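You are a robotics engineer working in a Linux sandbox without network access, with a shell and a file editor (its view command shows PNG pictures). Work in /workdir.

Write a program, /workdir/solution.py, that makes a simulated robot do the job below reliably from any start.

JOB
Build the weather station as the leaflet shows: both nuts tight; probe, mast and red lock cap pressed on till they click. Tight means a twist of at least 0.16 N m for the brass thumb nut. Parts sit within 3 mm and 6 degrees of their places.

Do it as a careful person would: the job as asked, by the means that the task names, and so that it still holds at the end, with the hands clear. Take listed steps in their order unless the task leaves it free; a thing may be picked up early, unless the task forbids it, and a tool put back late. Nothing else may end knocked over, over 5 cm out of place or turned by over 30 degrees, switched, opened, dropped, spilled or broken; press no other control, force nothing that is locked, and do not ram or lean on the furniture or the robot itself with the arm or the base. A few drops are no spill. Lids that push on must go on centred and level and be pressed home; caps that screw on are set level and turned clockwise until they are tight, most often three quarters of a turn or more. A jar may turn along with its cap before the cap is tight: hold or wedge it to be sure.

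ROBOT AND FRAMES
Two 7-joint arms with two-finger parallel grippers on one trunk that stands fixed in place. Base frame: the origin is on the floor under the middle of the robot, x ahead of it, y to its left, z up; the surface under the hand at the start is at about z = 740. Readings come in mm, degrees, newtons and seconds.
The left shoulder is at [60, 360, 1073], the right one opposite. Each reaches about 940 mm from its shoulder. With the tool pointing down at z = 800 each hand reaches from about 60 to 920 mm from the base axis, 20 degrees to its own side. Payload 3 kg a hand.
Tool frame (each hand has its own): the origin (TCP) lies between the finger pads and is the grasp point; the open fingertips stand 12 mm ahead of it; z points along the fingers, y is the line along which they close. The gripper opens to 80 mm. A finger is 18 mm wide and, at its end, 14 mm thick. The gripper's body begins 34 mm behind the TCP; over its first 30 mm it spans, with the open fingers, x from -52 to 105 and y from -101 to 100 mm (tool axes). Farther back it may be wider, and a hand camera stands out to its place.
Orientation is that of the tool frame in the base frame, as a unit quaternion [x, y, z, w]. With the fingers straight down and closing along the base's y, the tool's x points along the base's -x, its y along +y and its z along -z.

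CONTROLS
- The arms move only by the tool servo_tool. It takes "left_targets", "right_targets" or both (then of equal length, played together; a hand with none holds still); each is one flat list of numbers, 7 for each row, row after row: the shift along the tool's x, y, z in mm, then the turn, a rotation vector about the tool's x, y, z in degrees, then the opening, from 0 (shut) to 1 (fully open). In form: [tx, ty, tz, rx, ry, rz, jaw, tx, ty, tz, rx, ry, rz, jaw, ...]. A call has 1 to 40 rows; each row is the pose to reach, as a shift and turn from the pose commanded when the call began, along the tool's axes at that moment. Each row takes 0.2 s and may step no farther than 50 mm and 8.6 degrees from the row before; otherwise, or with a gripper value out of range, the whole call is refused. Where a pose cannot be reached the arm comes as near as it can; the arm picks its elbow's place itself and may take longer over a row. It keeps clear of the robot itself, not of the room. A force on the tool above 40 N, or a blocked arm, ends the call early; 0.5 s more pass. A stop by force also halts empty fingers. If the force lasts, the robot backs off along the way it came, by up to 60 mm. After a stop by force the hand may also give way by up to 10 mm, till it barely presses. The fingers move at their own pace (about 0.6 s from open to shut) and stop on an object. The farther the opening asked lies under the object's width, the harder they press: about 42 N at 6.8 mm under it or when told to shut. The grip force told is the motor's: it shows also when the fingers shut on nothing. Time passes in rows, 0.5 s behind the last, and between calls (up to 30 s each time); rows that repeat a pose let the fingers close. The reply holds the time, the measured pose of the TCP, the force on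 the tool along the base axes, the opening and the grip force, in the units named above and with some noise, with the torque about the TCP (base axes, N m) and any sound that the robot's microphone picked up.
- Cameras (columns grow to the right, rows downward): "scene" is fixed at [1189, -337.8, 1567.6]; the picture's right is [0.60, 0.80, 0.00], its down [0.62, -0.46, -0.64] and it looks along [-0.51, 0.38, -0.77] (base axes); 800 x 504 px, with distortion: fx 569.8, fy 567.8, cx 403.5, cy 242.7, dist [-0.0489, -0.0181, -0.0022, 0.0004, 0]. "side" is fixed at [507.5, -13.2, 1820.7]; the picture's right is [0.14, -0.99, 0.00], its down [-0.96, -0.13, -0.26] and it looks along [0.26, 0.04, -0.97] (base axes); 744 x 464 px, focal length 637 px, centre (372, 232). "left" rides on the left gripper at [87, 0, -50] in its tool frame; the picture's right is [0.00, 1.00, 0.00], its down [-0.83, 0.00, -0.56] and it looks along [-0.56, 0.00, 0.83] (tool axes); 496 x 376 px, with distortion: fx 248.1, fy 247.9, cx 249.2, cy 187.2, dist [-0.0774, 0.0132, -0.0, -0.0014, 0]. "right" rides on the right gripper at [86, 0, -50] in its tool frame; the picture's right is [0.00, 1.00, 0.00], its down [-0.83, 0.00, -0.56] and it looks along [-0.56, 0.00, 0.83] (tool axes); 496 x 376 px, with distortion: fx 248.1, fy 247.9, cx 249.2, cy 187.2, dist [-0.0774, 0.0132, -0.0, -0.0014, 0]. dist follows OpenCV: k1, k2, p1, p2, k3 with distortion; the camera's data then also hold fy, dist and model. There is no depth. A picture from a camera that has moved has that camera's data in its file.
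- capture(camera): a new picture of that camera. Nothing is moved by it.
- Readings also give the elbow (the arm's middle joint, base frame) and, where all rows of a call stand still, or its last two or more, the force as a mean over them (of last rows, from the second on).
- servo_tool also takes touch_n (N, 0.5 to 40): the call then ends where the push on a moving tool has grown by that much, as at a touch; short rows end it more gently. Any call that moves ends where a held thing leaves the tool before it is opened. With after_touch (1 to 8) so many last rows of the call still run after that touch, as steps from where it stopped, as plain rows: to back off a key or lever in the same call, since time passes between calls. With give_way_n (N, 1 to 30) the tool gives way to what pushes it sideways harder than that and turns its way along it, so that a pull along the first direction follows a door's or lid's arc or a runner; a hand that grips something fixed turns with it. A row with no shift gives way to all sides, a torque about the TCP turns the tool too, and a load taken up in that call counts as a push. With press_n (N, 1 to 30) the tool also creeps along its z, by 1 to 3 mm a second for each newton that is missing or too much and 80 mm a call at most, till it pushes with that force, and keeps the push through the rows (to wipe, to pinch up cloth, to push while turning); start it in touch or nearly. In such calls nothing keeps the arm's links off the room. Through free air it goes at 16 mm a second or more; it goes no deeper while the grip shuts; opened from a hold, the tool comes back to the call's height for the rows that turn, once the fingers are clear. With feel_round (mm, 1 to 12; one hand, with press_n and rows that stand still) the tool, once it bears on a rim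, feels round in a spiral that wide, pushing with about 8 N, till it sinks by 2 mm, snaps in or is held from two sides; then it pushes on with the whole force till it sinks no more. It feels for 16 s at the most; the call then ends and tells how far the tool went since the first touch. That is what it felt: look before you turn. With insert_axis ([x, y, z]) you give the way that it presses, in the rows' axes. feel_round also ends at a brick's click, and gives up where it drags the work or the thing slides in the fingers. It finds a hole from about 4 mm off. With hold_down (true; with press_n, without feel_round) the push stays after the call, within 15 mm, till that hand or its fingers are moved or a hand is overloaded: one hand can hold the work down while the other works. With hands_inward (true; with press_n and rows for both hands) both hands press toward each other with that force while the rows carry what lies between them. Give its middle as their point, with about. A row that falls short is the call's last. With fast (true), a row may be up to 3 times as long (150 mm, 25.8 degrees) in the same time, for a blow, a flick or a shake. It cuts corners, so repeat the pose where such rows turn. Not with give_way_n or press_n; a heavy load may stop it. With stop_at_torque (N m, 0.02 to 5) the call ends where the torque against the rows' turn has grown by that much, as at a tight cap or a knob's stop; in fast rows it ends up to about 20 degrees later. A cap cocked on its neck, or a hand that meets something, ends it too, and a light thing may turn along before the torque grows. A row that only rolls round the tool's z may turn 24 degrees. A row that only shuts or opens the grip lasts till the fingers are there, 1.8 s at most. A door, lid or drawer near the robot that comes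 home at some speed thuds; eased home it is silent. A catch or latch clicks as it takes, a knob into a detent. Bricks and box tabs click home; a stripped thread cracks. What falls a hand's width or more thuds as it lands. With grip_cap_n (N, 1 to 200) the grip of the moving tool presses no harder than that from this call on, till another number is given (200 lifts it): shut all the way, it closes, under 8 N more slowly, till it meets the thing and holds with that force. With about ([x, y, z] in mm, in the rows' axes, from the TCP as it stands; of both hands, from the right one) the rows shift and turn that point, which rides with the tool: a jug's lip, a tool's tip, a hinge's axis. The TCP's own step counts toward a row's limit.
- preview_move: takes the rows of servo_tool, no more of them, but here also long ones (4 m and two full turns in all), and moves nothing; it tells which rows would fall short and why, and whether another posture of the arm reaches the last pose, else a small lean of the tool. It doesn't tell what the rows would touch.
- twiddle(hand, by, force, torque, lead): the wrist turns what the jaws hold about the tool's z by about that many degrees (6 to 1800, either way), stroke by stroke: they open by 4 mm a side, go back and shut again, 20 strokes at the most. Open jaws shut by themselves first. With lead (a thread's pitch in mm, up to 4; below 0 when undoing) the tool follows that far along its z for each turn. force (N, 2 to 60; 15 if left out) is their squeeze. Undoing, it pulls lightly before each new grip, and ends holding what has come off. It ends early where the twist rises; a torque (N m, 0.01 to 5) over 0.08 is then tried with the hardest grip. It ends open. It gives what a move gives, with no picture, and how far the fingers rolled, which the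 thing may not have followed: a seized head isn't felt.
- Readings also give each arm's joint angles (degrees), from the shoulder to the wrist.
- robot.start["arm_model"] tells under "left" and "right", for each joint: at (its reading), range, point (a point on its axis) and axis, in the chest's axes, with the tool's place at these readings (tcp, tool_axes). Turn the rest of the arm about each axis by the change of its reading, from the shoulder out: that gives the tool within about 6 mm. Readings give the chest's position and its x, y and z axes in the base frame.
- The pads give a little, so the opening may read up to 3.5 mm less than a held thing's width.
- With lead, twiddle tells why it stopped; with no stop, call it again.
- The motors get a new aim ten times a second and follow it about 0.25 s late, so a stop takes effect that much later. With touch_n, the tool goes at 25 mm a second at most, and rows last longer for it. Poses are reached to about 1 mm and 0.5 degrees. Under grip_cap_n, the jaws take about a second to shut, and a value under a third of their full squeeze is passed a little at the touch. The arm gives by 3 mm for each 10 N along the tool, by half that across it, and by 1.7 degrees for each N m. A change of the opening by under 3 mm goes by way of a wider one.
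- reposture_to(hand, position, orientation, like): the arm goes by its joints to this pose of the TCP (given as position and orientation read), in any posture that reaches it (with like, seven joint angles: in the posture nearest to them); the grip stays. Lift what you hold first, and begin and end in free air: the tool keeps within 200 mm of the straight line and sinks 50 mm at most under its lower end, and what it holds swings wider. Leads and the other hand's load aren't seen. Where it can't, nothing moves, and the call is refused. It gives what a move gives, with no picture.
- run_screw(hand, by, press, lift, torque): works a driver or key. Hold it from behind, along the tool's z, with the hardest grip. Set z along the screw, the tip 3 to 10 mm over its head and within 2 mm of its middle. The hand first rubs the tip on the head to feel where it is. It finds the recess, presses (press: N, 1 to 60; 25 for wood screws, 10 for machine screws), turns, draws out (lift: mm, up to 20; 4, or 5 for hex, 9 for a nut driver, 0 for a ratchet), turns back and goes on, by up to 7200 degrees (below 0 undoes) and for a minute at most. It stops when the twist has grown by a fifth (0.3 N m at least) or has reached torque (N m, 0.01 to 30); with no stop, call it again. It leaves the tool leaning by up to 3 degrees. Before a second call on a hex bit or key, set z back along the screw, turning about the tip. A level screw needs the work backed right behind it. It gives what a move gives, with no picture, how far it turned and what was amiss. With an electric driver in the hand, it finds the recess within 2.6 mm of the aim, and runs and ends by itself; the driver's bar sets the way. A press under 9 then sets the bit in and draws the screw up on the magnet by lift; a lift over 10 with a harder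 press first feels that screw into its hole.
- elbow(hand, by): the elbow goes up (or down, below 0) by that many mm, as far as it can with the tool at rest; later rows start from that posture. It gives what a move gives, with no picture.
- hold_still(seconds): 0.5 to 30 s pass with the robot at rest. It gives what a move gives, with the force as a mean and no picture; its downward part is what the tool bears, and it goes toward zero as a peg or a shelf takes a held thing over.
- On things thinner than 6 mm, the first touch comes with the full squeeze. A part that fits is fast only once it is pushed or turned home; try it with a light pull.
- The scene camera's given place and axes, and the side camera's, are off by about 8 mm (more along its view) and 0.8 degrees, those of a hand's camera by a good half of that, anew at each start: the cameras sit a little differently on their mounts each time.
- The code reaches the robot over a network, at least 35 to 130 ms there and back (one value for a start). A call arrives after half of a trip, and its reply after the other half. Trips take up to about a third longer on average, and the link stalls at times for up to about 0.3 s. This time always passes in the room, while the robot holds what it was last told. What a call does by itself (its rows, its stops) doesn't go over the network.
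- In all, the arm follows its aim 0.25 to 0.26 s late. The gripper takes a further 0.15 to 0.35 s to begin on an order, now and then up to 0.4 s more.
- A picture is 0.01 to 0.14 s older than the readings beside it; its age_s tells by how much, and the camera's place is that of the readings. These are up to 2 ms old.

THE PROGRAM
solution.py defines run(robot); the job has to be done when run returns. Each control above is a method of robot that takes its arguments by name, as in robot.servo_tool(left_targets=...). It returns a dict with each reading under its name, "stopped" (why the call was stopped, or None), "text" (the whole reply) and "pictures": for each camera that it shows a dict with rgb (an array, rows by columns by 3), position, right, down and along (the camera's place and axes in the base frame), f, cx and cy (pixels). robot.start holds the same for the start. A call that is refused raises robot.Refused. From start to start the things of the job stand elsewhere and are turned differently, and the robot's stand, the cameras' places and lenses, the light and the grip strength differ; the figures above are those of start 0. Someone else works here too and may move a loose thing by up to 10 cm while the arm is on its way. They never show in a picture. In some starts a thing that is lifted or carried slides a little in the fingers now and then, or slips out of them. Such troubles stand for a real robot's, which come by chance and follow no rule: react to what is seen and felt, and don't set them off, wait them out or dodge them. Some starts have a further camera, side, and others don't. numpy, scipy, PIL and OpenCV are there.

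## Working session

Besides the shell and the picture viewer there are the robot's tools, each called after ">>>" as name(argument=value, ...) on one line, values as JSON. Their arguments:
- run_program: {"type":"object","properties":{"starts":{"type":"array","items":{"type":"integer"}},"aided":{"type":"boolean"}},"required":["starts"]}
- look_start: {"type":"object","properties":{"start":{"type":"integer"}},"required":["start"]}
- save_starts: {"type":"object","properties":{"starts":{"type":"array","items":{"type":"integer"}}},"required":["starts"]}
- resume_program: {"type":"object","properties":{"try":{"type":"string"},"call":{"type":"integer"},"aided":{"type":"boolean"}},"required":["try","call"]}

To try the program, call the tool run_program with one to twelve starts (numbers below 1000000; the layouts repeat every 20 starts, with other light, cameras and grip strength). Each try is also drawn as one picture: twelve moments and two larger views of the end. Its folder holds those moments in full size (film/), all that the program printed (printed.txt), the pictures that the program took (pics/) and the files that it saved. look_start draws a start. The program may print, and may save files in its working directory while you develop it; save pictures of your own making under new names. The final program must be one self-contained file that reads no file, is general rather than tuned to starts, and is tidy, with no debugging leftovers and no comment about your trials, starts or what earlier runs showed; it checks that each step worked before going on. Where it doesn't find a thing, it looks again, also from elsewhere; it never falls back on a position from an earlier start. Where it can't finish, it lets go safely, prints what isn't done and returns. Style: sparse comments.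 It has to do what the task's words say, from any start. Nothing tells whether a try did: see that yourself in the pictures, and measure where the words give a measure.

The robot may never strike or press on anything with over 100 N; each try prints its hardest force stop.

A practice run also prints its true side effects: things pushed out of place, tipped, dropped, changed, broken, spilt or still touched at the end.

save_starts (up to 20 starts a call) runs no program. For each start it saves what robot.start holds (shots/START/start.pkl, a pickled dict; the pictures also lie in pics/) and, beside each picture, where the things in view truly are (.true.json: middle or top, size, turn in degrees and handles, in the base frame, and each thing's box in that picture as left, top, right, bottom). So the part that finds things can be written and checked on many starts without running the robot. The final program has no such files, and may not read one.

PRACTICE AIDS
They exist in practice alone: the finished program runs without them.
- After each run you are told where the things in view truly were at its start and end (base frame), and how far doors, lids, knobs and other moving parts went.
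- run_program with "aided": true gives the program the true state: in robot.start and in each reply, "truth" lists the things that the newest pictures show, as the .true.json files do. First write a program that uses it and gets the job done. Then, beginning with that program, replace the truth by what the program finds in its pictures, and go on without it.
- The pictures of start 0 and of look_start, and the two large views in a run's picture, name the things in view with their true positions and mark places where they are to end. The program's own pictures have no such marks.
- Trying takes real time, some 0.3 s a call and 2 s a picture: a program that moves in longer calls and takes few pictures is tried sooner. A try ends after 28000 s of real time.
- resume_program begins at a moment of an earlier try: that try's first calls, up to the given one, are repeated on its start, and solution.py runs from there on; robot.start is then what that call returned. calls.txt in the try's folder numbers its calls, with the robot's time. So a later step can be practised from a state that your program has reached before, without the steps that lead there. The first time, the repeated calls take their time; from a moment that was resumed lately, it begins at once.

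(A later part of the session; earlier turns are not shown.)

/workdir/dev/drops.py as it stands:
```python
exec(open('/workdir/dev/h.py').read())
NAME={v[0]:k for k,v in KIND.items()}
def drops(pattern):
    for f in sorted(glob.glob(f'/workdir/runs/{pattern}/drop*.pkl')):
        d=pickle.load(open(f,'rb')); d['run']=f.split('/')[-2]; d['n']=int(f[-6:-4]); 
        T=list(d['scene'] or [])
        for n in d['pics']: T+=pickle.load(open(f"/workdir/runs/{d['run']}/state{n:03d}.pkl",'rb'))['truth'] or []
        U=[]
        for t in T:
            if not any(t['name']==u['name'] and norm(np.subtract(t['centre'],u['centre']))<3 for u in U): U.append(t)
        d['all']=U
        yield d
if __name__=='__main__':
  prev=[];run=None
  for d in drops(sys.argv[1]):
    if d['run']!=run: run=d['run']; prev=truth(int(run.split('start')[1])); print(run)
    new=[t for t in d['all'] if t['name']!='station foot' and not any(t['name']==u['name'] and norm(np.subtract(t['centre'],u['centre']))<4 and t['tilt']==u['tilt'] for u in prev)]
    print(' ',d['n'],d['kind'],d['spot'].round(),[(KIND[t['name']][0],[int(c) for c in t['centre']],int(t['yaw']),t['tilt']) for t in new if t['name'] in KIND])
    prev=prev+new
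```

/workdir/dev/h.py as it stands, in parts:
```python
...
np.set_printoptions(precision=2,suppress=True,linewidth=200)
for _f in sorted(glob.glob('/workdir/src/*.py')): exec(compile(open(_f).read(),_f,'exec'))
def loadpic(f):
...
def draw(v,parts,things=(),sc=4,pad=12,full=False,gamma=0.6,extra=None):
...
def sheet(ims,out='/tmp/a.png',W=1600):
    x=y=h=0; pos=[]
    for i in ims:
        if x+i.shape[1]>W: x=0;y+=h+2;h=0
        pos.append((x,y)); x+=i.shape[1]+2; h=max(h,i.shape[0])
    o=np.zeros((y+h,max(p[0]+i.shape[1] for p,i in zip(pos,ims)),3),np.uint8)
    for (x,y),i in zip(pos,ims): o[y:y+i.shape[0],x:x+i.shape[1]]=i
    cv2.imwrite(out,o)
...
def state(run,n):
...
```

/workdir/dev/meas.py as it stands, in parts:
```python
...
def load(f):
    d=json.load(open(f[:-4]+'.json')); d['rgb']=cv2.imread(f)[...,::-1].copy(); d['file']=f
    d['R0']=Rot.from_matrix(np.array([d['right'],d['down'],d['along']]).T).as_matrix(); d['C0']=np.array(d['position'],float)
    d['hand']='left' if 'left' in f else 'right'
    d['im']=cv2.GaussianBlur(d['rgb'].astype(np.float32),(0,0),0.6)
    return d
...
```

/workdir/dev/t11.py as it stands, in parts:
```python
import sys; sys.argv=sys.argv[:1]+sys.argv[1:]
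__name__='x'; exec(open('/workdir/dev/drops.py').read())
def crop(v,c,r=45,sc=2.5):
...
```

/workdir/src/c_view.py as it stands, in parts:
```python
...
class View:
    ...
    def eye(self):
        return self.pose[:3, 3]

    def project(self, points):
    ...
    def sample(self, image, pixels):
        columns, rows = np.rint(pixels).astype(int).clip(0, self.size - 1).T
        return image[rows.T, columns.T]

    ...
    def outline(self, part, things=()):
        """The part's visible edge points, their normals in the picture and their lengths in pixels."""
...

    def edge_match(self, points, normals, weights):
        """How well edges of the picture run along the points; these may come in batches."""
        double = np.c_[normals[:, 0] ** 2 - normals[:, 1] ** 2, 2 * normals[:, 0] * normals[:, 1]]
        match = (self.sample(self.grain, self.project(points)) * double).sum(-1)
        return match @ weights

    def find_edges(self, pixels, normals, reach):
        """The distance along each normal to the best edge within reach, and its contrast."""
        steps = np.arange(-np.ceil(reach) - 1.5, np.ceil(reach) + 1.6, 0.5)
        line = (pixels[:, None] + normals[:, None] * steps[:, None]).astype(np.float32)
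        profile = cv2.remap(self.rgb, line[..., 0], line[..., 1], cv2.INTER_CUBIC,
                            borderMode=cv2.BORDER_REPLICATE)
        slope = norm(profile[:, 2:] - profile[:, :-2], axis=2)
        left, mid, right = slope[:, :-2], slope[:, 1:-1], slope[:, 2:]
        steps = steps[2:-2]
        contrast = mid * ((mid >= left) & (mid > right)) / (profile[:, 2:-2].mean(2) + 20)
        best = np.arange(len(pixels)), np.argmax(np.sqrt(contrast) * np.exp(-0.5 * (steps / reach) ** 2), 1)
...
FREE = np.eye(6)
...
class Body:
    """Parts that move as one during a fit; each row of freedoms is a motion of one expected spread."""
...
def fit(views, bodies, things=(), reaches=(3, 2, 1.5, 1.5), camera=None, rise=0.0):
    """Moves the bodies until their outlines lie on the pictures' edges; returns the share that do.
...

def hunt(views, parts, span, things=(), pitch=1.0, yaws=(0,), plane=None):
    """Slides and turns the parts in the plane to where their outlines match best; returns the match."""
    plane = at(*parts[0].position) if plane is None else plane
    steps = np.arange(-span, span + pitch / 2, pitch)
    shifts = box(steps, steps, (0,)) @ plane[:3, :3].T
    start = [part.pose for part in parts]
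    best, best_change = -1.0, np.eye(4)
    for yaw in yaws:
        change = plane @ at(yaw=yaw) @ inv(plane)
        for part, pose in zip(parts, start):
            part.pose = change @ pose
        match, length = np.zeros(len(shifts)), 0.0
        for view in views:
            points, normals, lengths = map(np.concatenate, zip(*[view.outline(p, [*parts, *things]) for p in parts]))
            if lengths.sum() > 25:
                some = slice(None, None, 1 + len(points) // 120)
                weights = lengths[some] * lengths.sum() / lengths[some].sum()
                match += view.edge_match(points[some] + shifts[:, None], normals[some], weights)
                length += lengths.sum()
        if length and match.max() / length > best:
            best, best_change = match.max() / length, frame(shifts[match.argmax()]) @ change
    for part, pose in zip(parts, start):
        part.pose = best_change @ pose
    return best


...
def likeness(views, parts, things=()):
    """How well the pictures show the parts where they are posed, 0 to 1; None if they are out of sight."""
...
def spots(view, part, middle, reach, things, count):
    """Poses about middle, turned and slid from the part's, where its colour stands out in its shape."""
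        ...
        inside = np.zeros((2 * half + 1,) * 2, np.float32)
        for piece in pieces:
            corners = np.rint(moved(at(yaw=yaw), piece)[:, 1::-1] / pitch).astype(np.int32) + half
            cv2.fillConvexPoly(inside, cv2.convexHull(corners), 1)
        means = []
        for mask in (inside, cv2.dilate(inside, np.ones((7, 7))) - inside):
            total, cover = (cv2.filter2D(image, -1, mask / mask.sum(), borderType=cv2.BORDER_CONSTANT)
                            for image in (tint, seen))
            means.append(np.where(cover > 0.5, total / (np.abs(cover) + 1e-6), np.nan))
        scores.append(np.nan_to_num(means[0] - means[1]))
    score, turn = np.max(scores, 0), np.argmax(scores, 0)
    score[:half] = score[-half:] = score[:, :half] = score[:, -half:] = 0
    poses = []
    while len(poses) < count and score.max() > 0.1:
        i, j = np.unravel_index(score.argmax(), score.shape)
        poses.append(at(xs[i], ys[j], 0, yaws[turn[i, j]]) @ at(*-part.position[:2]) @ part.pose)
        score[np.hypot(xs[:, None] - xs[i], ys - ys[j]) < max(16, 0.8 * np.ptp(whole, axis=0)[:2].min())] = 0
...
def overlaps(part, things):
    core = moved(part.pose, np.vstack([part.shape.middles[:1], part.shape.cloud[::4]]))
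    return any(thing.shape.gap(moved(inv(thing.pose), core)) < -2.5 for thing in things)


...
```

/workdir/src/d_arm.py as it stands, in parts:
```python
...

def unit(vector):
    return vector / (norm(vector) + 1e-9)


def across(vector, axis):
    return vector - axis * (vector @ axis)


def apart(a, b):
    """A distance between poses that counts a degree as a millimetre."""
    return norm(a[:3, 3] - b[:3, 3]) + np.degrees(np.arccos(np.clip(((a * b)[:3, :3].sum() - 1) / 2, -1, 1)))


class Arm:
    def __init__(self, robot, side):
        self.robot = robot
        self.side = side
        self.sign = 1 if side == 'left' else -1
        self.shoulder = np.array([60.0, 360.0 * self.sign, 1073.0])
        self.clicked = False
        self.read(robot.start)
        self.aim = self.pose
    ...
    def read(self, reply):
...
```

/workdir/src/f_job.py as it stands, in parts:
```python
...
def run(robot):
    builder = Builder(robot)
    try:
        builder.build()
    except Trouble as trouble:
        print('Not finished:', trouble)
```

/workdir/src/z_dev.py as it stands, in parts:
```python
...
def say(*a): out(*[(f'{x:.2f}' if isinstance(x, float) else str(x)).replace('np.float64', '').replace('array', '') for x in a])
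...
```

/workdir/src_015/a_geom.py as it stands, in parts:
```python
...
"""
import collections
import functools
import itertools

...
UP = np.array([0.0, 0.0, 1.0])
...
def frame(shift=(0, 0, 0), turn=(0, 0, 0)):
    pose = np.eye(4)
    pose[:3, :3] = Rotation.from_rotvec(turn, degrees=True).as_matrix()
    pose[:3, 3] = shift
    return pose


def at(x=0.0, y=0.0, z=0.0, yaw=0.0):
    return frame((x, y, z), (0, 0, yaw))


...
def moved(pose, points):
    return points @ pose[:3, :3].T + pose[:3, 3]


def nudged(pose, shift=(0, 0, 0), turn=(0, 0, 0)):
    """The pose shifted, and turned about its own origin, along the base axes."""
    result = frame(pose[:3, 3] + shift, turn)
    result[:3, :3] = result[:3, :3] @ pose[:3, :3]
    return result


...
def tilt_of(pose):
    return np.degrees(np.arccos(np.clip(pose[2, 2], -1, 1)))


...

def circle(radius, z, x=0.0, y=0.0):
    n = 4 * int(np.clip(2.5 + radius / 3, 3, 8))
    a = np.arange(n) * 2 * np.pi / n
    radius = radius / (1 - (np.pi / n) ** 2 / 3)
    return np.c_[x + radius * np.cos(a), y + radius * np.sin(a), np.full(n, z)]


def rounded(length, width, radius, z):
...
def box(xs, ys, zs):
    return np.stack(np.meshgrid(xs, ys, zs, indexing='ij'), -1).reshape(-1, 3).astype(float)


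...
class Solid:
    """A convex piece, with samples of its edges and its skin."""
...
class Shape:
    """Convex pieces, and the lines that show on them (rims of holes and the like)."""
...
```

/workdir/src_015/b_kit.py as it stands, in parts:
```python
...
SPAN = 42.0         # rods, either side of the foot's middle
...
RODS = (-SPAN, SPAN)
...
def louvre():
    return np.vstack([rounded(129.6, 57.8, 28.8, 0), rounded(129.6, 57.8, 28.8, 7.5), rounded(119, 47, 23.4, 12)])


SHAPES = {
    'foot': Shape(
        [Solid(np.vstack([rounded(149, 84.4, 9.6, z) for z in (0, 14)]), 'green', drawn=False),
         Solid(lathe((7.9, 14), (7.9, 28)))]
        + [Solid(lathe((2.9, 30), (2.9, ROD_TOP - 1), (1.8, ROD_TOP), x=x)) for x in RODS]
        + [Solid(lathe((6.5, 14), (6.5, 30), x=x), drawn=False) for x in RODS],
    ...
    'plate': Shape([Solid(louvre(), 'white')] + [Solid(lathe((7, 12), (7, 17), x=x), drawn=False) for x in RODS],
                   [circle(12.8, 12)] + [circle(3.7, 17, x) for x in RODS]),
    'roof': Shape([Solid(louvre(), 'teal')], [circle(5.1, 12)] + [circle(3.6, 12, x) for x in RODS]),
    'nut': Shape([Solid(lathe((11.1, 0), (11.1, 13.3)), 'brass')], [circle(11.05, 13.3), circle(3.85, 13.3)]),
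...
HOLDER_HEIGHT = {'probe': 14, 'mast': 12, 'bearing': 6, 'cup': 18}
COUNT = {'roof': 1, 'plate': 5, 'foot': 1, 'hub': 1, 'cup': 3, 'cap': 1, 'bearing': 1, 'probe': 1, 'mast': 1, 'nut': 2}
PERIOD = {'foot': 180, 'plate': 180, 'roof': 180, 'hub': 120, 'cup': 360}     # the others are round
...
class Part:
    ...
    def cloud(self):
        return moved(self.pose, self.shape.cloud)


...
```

View /tmp/a.png

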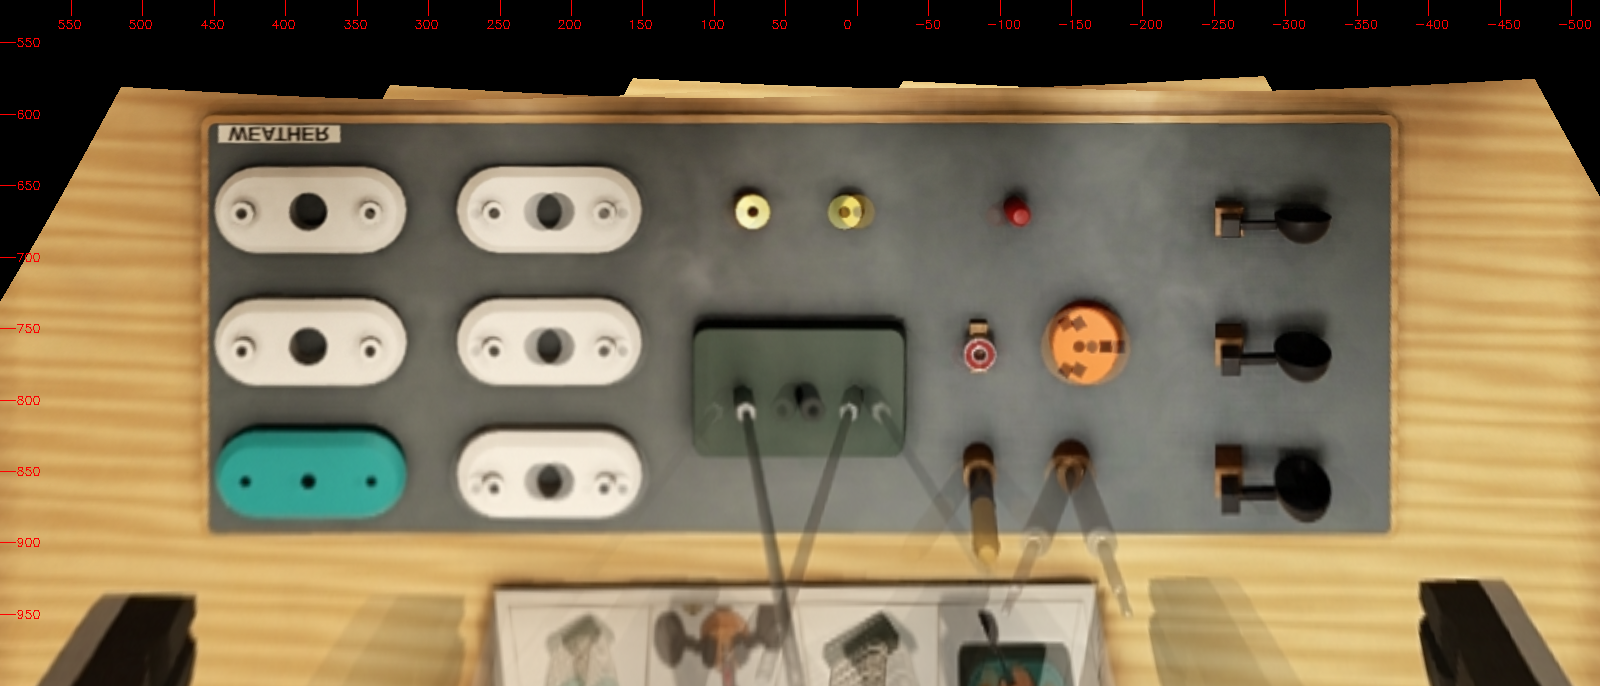

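```bash
cd /workdir && python3 - <<'E'
def edit(f):
    global s,F
    F=f; s=open(f).read()
def save(): open(F,'w').write(s)
def cut(a,b,new):
    global s
    i=s.index(a); j=s.index(b,i) if b else len(s); s=s[:i]+new+s[j:]
def sub(a,b):
    global s
    assert a in s,a; s=s.replace(a,b,1)
edit('src/b_kit.py')
sub('''                   [circle(12.8, 12)] + [circle(3.7, 17, x) for x in RODS]),
    'roof': Shape([Solid(louvre(), 'teal')], [circle(5.1, 12)] + [circle(3.6, 12, x) for x in RODS]),''',
'''                   [circle(12.8, z) for z in (0, 12)] + [circle(3.7, z, x) for x in RODS for z in (0, 17)]),
    'roof': Shape([Solid(louvre(), 'teal')],
                  [circle(radius, z, x) for radius, x in ((5.1, 0), (3.6, -SPAN), (3.6, SPAN)) for z in (0, 12)]),''')
sub('''COUNT = {''','''BOARD = Shape([Solid(box((-420, 420), (-150, 150), (-9, 0)), drawn=False)], [rounded(828, 288, 5, 0)])
REVERSIBLE = {'nut': 13.3, 'bearing': 7, 'hub': 12}     # either side may be up; their thickness
COUNT = {''')
save()
edit('src/c_view.py')
sub('''    def edge_match(self, points, normals, weights):
        """How well edges of the picture run along the points; these may come in batches."""
        double = np.c_[normals[:, 0] ** 2 - normals[:, 1] ** 2, 2 * normals[:, 0] * normals[:, 1]]
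        match = (self.sample(self.grain, self.project(points)) * double).sum(-1)
        return match @ weights
''','''    def edge_match(self, points, normals, weights):
        """How well edges of the picture run along the points; these may come in batches."""
        double = np.c_[normals[:, 0] ** 2 - normals[:, 1] ** 2, 2 * normals[:, 0] * normals[:, 1]]
        match = (self.sample(self.grain, self.project(points)) * double).sum(-1)
        return match @ weights

    def blurred_without(self, things):
        """A copy for a rough search, less the edges that the known things explain."""
        known = np.zeros(self.grain.shape[:2], np.uint8)
        for thing in things:
            for pixel in np.rint(self.project(self.outline(thing, things)[0])).astype(int):
                cv2.circle(known, pixel.tolist(), 2, 1, -1)
        twin = copy.copy(self)
        twin.grain = cv2.GaussianBlur(self.grain * (1 - 0.8 * known[..., None]), (0, 0), 1.5)
        return twin
''')
sub('''def hunt(views, parts, span, things=(), pitch=1.0, yaws=(0,), plane=None):''','''def hunt(views, parts, span, things=(), pitch=1.0, yaws=(0,), plane=None, heights=(0,)):''')
sub("box(steps, steps, (0,)) @ plane","box(steps, steps, heights) @ plane")
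sub("np.where(cover > 0.5,","np.where(cover > 0.3,")
s+='''

def resting_poses(kind):
    """The ways in which a part lies on a level surface at height 0."""
    turns = {'plate': (0, 180), 'roof': (0, 180), 'cup': (90, -90), 'hub': (0,), 'probe': (90,), 'mast': (90, 0),
             'cap': (0, 90, 180)}.get(kind, (0, 90))
    poses = [frame(turn=(angle, 0, 0) if kind in PERIOD else (0, angle, 0)) for angle in turns]
    return [nudged(pose, -moved(pose, SHAPES[kind].cloud)[:, 2].min() * UP) for pose in poses]


def turned(part, turn):
    """The part's pose after a turn about its middle, along its own axes."""
    return part.pose @ frame(part.shape.middle, turn) @ frame(-part.shape.middle)


def tumble(views, part, things):
    """Tips and shifts the part, in ever smaller steps, for as long as its outline matches better."""
    best = hunt(views, [part], 12, things, 2.4, heights=np.arange(-12, 25, 3))
    axes = np.eye(3)[:3 if part.kind in PERIOD else 2]
    for angle in np.array([1, 1, 0.5, 0.5, 0.25]) * min(28, 900 / part.shape.radius):
        for axis in axes:
            trials = [Part(part.kind, turned(part, axis * angle * way)) for way in (1, -1)]
            for trial in trials:
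                score = hunt(views, [trial], 4, things, 2, heights=np.arange(-8, 9, 2))
                if score > best:
                    best, part.pose = score, trial.pose
    return best


def tidy_pose(part):
    """Of the poses that a symmetric part cannot be told apart in, the one that is easiest to plan with."""
    pose = part.pose
    if part.kind in REVERSIBLE and pose[2, 2] < 0:
        pose = pose @ frame((0, 0, REVERSIBLE[part.kind]), (180, 0, 0))
    if part.kind not in PERIOD:
        pose = pose @ at(yaw=np.degrees(np.arctan2(pose[2, 1], pose[2, 0])))
    return pose


def find_fallen(views, kind, middle, reach, levels, things, guesses=()):
    """The (likeness, part) that best shows a part of that kind lying in any way about middle."""
    rough = [view.blurred_without(things) for view in views]
    starts = [Part(kind, pose) for pose in guesses]
    for view, rest, level in itertools.product(views, resting_poses(kind), levels):
        starts += [Part(kind, pose) for pose in spots(view, Part(kind, nudged(rest, level * UP)), middle, reach, things, 3)]
    if kind in ('probe', 'mast', 'cap'):
        starts += [Part(kind, turned(part, (180, 0, 0))) for part in starts if abs(part.pose[2, 2]) < 0.5]
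    scored = [(hunt(rough, [part], 12, things, 3, heights=(-8, 0, 8, 16)), part) for part in starts]
    tried, found = [], [(0.0, None)]
    for score, part in sorted(scored, key=lambda item: -item[0]):
        if len(tried) < 8 and all(apart(part.pose, pose) > 25 for pose in tried):
            tried.append(part.pose)
            t = tumble(rough, part, things)
            part.pose = tidy_pose(part)
            fit(views, [Body([part], FREE * [3, 3, 3, 6, 6, 6])], things)
            part.pose = tidy_pose(part)
            if part.cloud()[:, 2].min() > min(levels) - 13 and not overlaps(part, things):
                found.append((likeness(views, [part], things) or 0.0, part))
            say('    try', round(score, 2), round(t, 2), round(likeness(views, [part], things) or 0, 2), moved(part.pose, part.shape.middle).round(), round(tilt_of(part.pose)), found[-1][1] is part)  # DEV
    return max(found, key=lambda item: item[0])
'''
save()
edit('src/a_geom.py')
sub("import collections\n","import collections\nimport copy\n")
sub('''def circle(''','''def unit(vector):
    return vector / (norm(vector) + 1e-9)


def across(vector, axis):
    return vector - axis * (vector @ axis)


def apart(a, b):
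    """A distance between poses that counts a degree as a millimetre."""
    return norm(a[:3, 3] - b[:3, 3]) + np.degrees(np.arccos(np.clip(((a * b)[:3, :3].sum() - 1) / 2, -1, 1)))


def circle(''')
save()
edit('src/d_arm.py')
cut("def unit(","class Arm","")
save()
E
cat > dev/edit.py <<'E'
def edit(f):
    global s,F
    F='/workdir/src/'+f+'.py'; s=open(F).read()
def save(): open(F,'w').write(s)
def cut(a,b,new):
    global s
    i=s.index(a); j=s.index(b,i) if b else len(s); s=s[:i]+new+s[j:]; save()
def sub(a,b):
    global s
    assert a in s,a; s=s.replace(a,b,1); save()
def add(t):
    global s
    s+=t; save()
E
cat > dev/t13.py <<'E'
import sys
__name__='x'; exec(open('/workdir/dev/drops.py').read())
# t13.py kinds [v]
kinds=sys.argv[1].split(','); verbose=len(sys.argv)>2
if not verbose: say=lambda *a:0
ims=[]; run=None
CACHE='/workdir/dev/fallen.pkl'
for d in drops('01[78]*'):
    if d['run']!=run: run=d['run']; extra=[]
    if len(d['pics'])<2: continue
    key=f"/tmp/f_{run}_{d['n']}.pkl"
    if d['kind'] not in kinds:
        if os.path.exists(key): extra.append(Part(*pickle.load(open(key,'rb'))))
        continue
    V=[state(run,p) for p in d['pics']]; s=V[0][1]; V=[v for v,_ in V]
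    things=s['built']+s['loose']+s['holders']+extra
    t=time.time(); score,p=find_fallen(V,d['kind'],d['spot'][:2],170,[s['mat']],things)
    if p is None: print(run,d['n'],d['kind'],'NONE'); continue
    c=moved(p.pose,p.shape.middle); T=[u for u in d['all'] if u['name']==NAME[d['kind']]]
    u=min(T,key=lambda u:norm(u['centre']-c)) if T else None
    print(run[-1],d['n'],d['kind'],round(score,2),c.round(),round(tilt_of(p.pose)),'low',round(p.cloud()[:,2].min()-s['mat'],1),'| truth',u and (np.round(u['centre']-c),u['tilt']),round(time.time()-t,1),flush=True)
    pickle.dump((p.kind,p.pose),open(key,'wb')); extra.append(p)
    v=max(V,key=lambda v:len(v.outline(p,things)[0])); im=draw(v,[p],things,3,10); im=cv2.resize(im,None,fx=220/max(im.shape),fy=220/max(im.shape),interpolation=cv2.INTER_AREA); cv2.putText(im,f"{run[-1]}:{d['n']} {score:.2f}",(2,12),0,.45,(0,0,255)); ims.append(im)
sheet(ims,f'/tmp/{kinds[0]}.png')
E
rm -f /tmp/f_*.pkl; (timeout 560 python3 -u dev/t13.py cup > /tmp/o1.txt 2>&1 &  timeout 560 python3 -u dev/t13.py plate > /tmp/o2.txt 2>&1; wait); cat /tmp/o1.txt /tmp/o2.txt
```

```text
3 0 cup 0.46 [824. -88. 757.] 89 low -1.2 | truth (array([0., 0., 1.]), 90) 9.4
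3 1 cup 0.51 [ 903. -263.  755.] 71 low -9.5 | truth (array([ 0., -0.,  1.]), 71) 7.4
3 2 cup 0.31 [ 738. -353.  748.] 97 low -12.3 | truth (array([-1., -1.,  6.]), 77) 7.4
0 0 cup 0.23 [ 822. -306.  747.] 65 low -12.0 | truth (array([-13.,  33.,   9.]), 90) 8.3
0 1 cup 0.23 [ 851. -289.  757.] 91 low -12.6 | truth (array([-0.,  3.,  3.]), 109) 8.6
0 2 cup 0.31 [ 719. -287.  761.] 126 low -7.3 | truth (array([ 5., -4., -5.]), 90) 9.0
4 0 cup 0.4 [ 832. -306.  756.] 89 low -2.8 | truth (array([11., 17., 17.]), 1) 9.5
4 1 cup 0.45 [ 918. -368.  747.] 91 low -9.5 | truth (array([-0., -0.,  0.]), 90) 8.1
018_start4 2 cup NONE
7 0 cup 0.49 [816. -18. 758.] 89 low -0.7 | truth (array([-0.,  0.,  0.]), 90) 9.6
7 1 cup 0.29 [813. -86. 754.] 54 low -5.8 | truth (array([ 0., -1.,  2.]), 90) 9.3
7 2 cup 0.26 [ 758. -300.  751.] 81 low -7.1 | truth (array([-1.,  4.,  5.]), 90) 9.0
9 0 cup 0.34 [ 807. -324.  752.] 116 low -5.2 | truth (array([-3.,  1.,  4.]), 90) 8.2
9 1 cup 0.43 [ 709. -253.  758.] 89 low -0.9 | truth (array([-0.,  0.,  0.]), 90) 8.3
9 2 cup 0.27 [ 908. -204.  757.] 73 low -9.5 | truth (array([11., -0., -4.]), 71) 7.8
3 10 plate 0.69 [757. 226. 752.] 172 low -6.5 | truth (array([1., 0., 5.]), 0) 7.4
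3 11 plate 0.7 [846. 224. 751.] 173 low -7.3 | truth (array([1., 0., 6.]), 0) 7.2
3 12 plate 0.69 [665. 226. 752.] 172 low -6.8 | truth (array([1., 0., 5.]), 0) 6.6
017_start3 13 plate NONE
0 10 plate 0.74 [761. 151. 773.] 14 low 0.2 | truth (array([ 0.,  0., -1.]), 14) 7.1
0 11 plate 0.7 [830.  83. 761.] 162 low 0.6 | truth (array([ 1.,  0., -1.]), 162) 6.9
018_start0 12 plate NONE
0 13 plate 0.65 [757. 377. 752.] 172 low -6.6 | truth (array([ 1., -0.,  5.]), 0) 7.7
4 8 plate 0.65 [671. 123. 761.] 169 low 0.3 | truth (array([ 0., -0., -0.]), 169) 7.2
4 9 plate 0.69 [845. 213. 750.] 173 low -7.4 | truth (array([0., 1., 7.]), 0) 6.4
4 10 plate 0.6 [665. 215. 757.] 171 low -5.2 | truth (array([1., 1., 6.]), 5) 6.8
4 11 plate 0.69 [755. 273. 751.] 173 low -7.4 | truth (array([1., 0., 6.]), 0) 6.9
7 10 plate 0.68 [755. 213. 751.] 173 low -7.3 | truth (array([1., 0., 6.]), 0) 7.5
7 11 plate 0.69 [847. 217. 751.] 173 low -7.2 | truth (array([1., 0., 6.]), 0) 6.8
7 12 plate 0.7 [681.  96. 762.] 161 low -0.3 | truth (array([-1., -0., -0.]), 161) 7.1
7 13 plate 0.68 [753. 355. 751.] 173 low -7.3 | truth (array([1., 0., 6.]), 0) 7.8
9 8 plate 0.75 [755. 215. 758.] 0 low 0.2 | truth (array([ 0., -0., -1.]), 0) 6.5
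9 9 plate 0.69 [843. 209. 754.] 172 low -4.9 | truth (array([3., 0., 3.]), 0) 7.1
9 10 plate 0.73 [668. 215. 758.] 0 low 0.2 | truth (array([-0., -0., -1.]), 0) 7.3
```

```bash
cd /workdir && python3 - <<'E'
import json,glob
for t in json.load(open(sorted(glob.glob('/workdir/shots/1/pics/*scene.true.json'))[0]))['things']:
    if t['name'] in('wind cup','rotor hub'): print(t)
E
timeout 100 python3 -u - <<'E'
import sys
__name__='x'; exec(open('/workdir/dev/drops.py').read())
for d in drops('01[78]*'):
    if d['kind']=='cup' and d['n']==2: print([t for t in d['all'] if t['name']=='wind cup'])
E
```

```text
{'name': 'rotor hub', 'centre': [755.0, -160.0, 755.0], 'size': [52.0, 52.0, 12.0], 'yaw': -90.0, 'tilt': 0, 'foot_top_z': [749.0, 761.0], 'box': [308, 317, 340, 347]}
{'name': 'wind cup', 'centre': [673.0, -289.0, 773.0], 'size': [70.0, 18.0, 36.0], 'yaw': -90.0, 'tilt': 2, 'foot_top_z': [753.0, 792.0], 'box': [211, 300, 255, 325]}
{'name': 'wind cup', 'centre': [758.0, -289.0, 773.0], 'size': [70.0, 18.0, 36.0], 'yaw': -90.0, 'tilt': 2, 'foot_top_z': [753.0, 792.0], 'box': [224, 343, 269, 369]}
{'name': 'wind cup', 'centre': [843.0, -289.0, 773.0], 'size': [70.0, 18.0, 36.0], 'yaw': -90.0, 'tilt': 2, 'foot_top_z': [753.0, 792.0], 'box': [239, 388, 286, 417]}
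[{'name': 'wind cup', 'centre': [737.0, -354.0, 754.0], 'size': [70.0, 18.0, 36.0], 'yaw': 106.0, 'tilt': 77, 'foot_top_z': [733.0, 775.0]}, {'name': 'wind cup', 'centre': [824.0, -88.0, 758.0], 'size': [70.0, 18.0, 36.0], 'yaw': -84.0, 'tilt': 90, 'foot_top_z': [749.0, 767.0]}, {'name': 'wind cup', 'centre': [903.0, -263.0, 756.0], 'size': [70.0, 18.0, 36.0], 'yaw': -76.0, 'tilt': 71, 'foot_top_z': [738.0, 773.0]}]
[{'name': 'wind cup', 'centre': [724.0, -291.0, 756.0], 'size': [70.0, 18.0, 36.0], 'yaw': -121.0, 'tilt': 90, 'foot_top_z': [743.0, 769.0]}, {'name': 'wind cup', 'centre': [810.0, -274.0, 756.0], 'size': [70.0, 18.0, 36.0], 'yaw': -92.0, 'tilt': 92, 'foot_top_z': [743.0, 770.0]}, {'name': 'wind cup', 'centre': [851.0, -286.0, 760.0], 'size': [70.0, 18.0, 36.0], 'yaw': -33.0, 'tilt': 109, 'foot_top_z': [742.0, 779.0]}]
[{'name': 'wind cup', 'centre': [766.0, -490.0, 747.0], 'size': [70.0, 18.0, 36.0], 'yaw': 80.0, 'tilt': 90, 'foot_top_z': [734.0, 760.0]}, {'name': 'wind cup', 'centre': [814.0, -280.0, 758.0], 'size': [70.0, 18.0, 36.0], 'yaw': -82.0, 'tilt': 90, 'foot_top_z': [749.0, 767.0]}, {'name': 'wind cup', 'centre': [918.0, -368.0, 747.0], 'size': [70.0, 18.0, 36.0], 'yaw': 97.0, 'tilt': 90, 'foot_top_z': [734.0, 760.0]}]
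[{'name': 'wind cup', 'centre': [757.0, -296.0, 756.0], 'size': [70.0, 18.0, 36.0], 'yaw': 158.0, 'tilt': 90, 'foot_top_z': [743.0, 769.0]}, {'name': 'wind cup', 'centre': [816.0, -16.0, 758.0], 'size': [70.0, 18.0, 36.0], 'yaw': -74.0, 'tilt': 90, 'foot_top_z': [749.0, 767.0]}, {'name': 'wind cup', 'centre': [813.0, -87.0, 756.0], 'size': [70.0, 18.0, 36.0], 'yaw': -99.0, 'tilt': 90, 'foot_top_z': [743.0, 769.0]}]
[{'name': 'wind cup', 'centre': [709.0, -253.0, 758.0], 'size': [70.0, 18.0, 36.0], 'yaw': -46.0, 'tilt': 90, 'foot_top_z': [749.0, 767.0]}, {'name': 'wind cup', 'centre': [803.0, -323.0, 756.0], 'size': [70.0, 18.0, 36.0], 'yaw': 79.0, 'tilt': 90, 'foot_top_z': [743.0, 769.0]}, {'name': 'wind cup', 'centre': [919.0, -204.0, 753.0], 'size': [70.0, 18.0, 36.0], 'yaw': -109.0, 'tilt': 71, 'foot_top_z': [737.0, 769.0]}]
```

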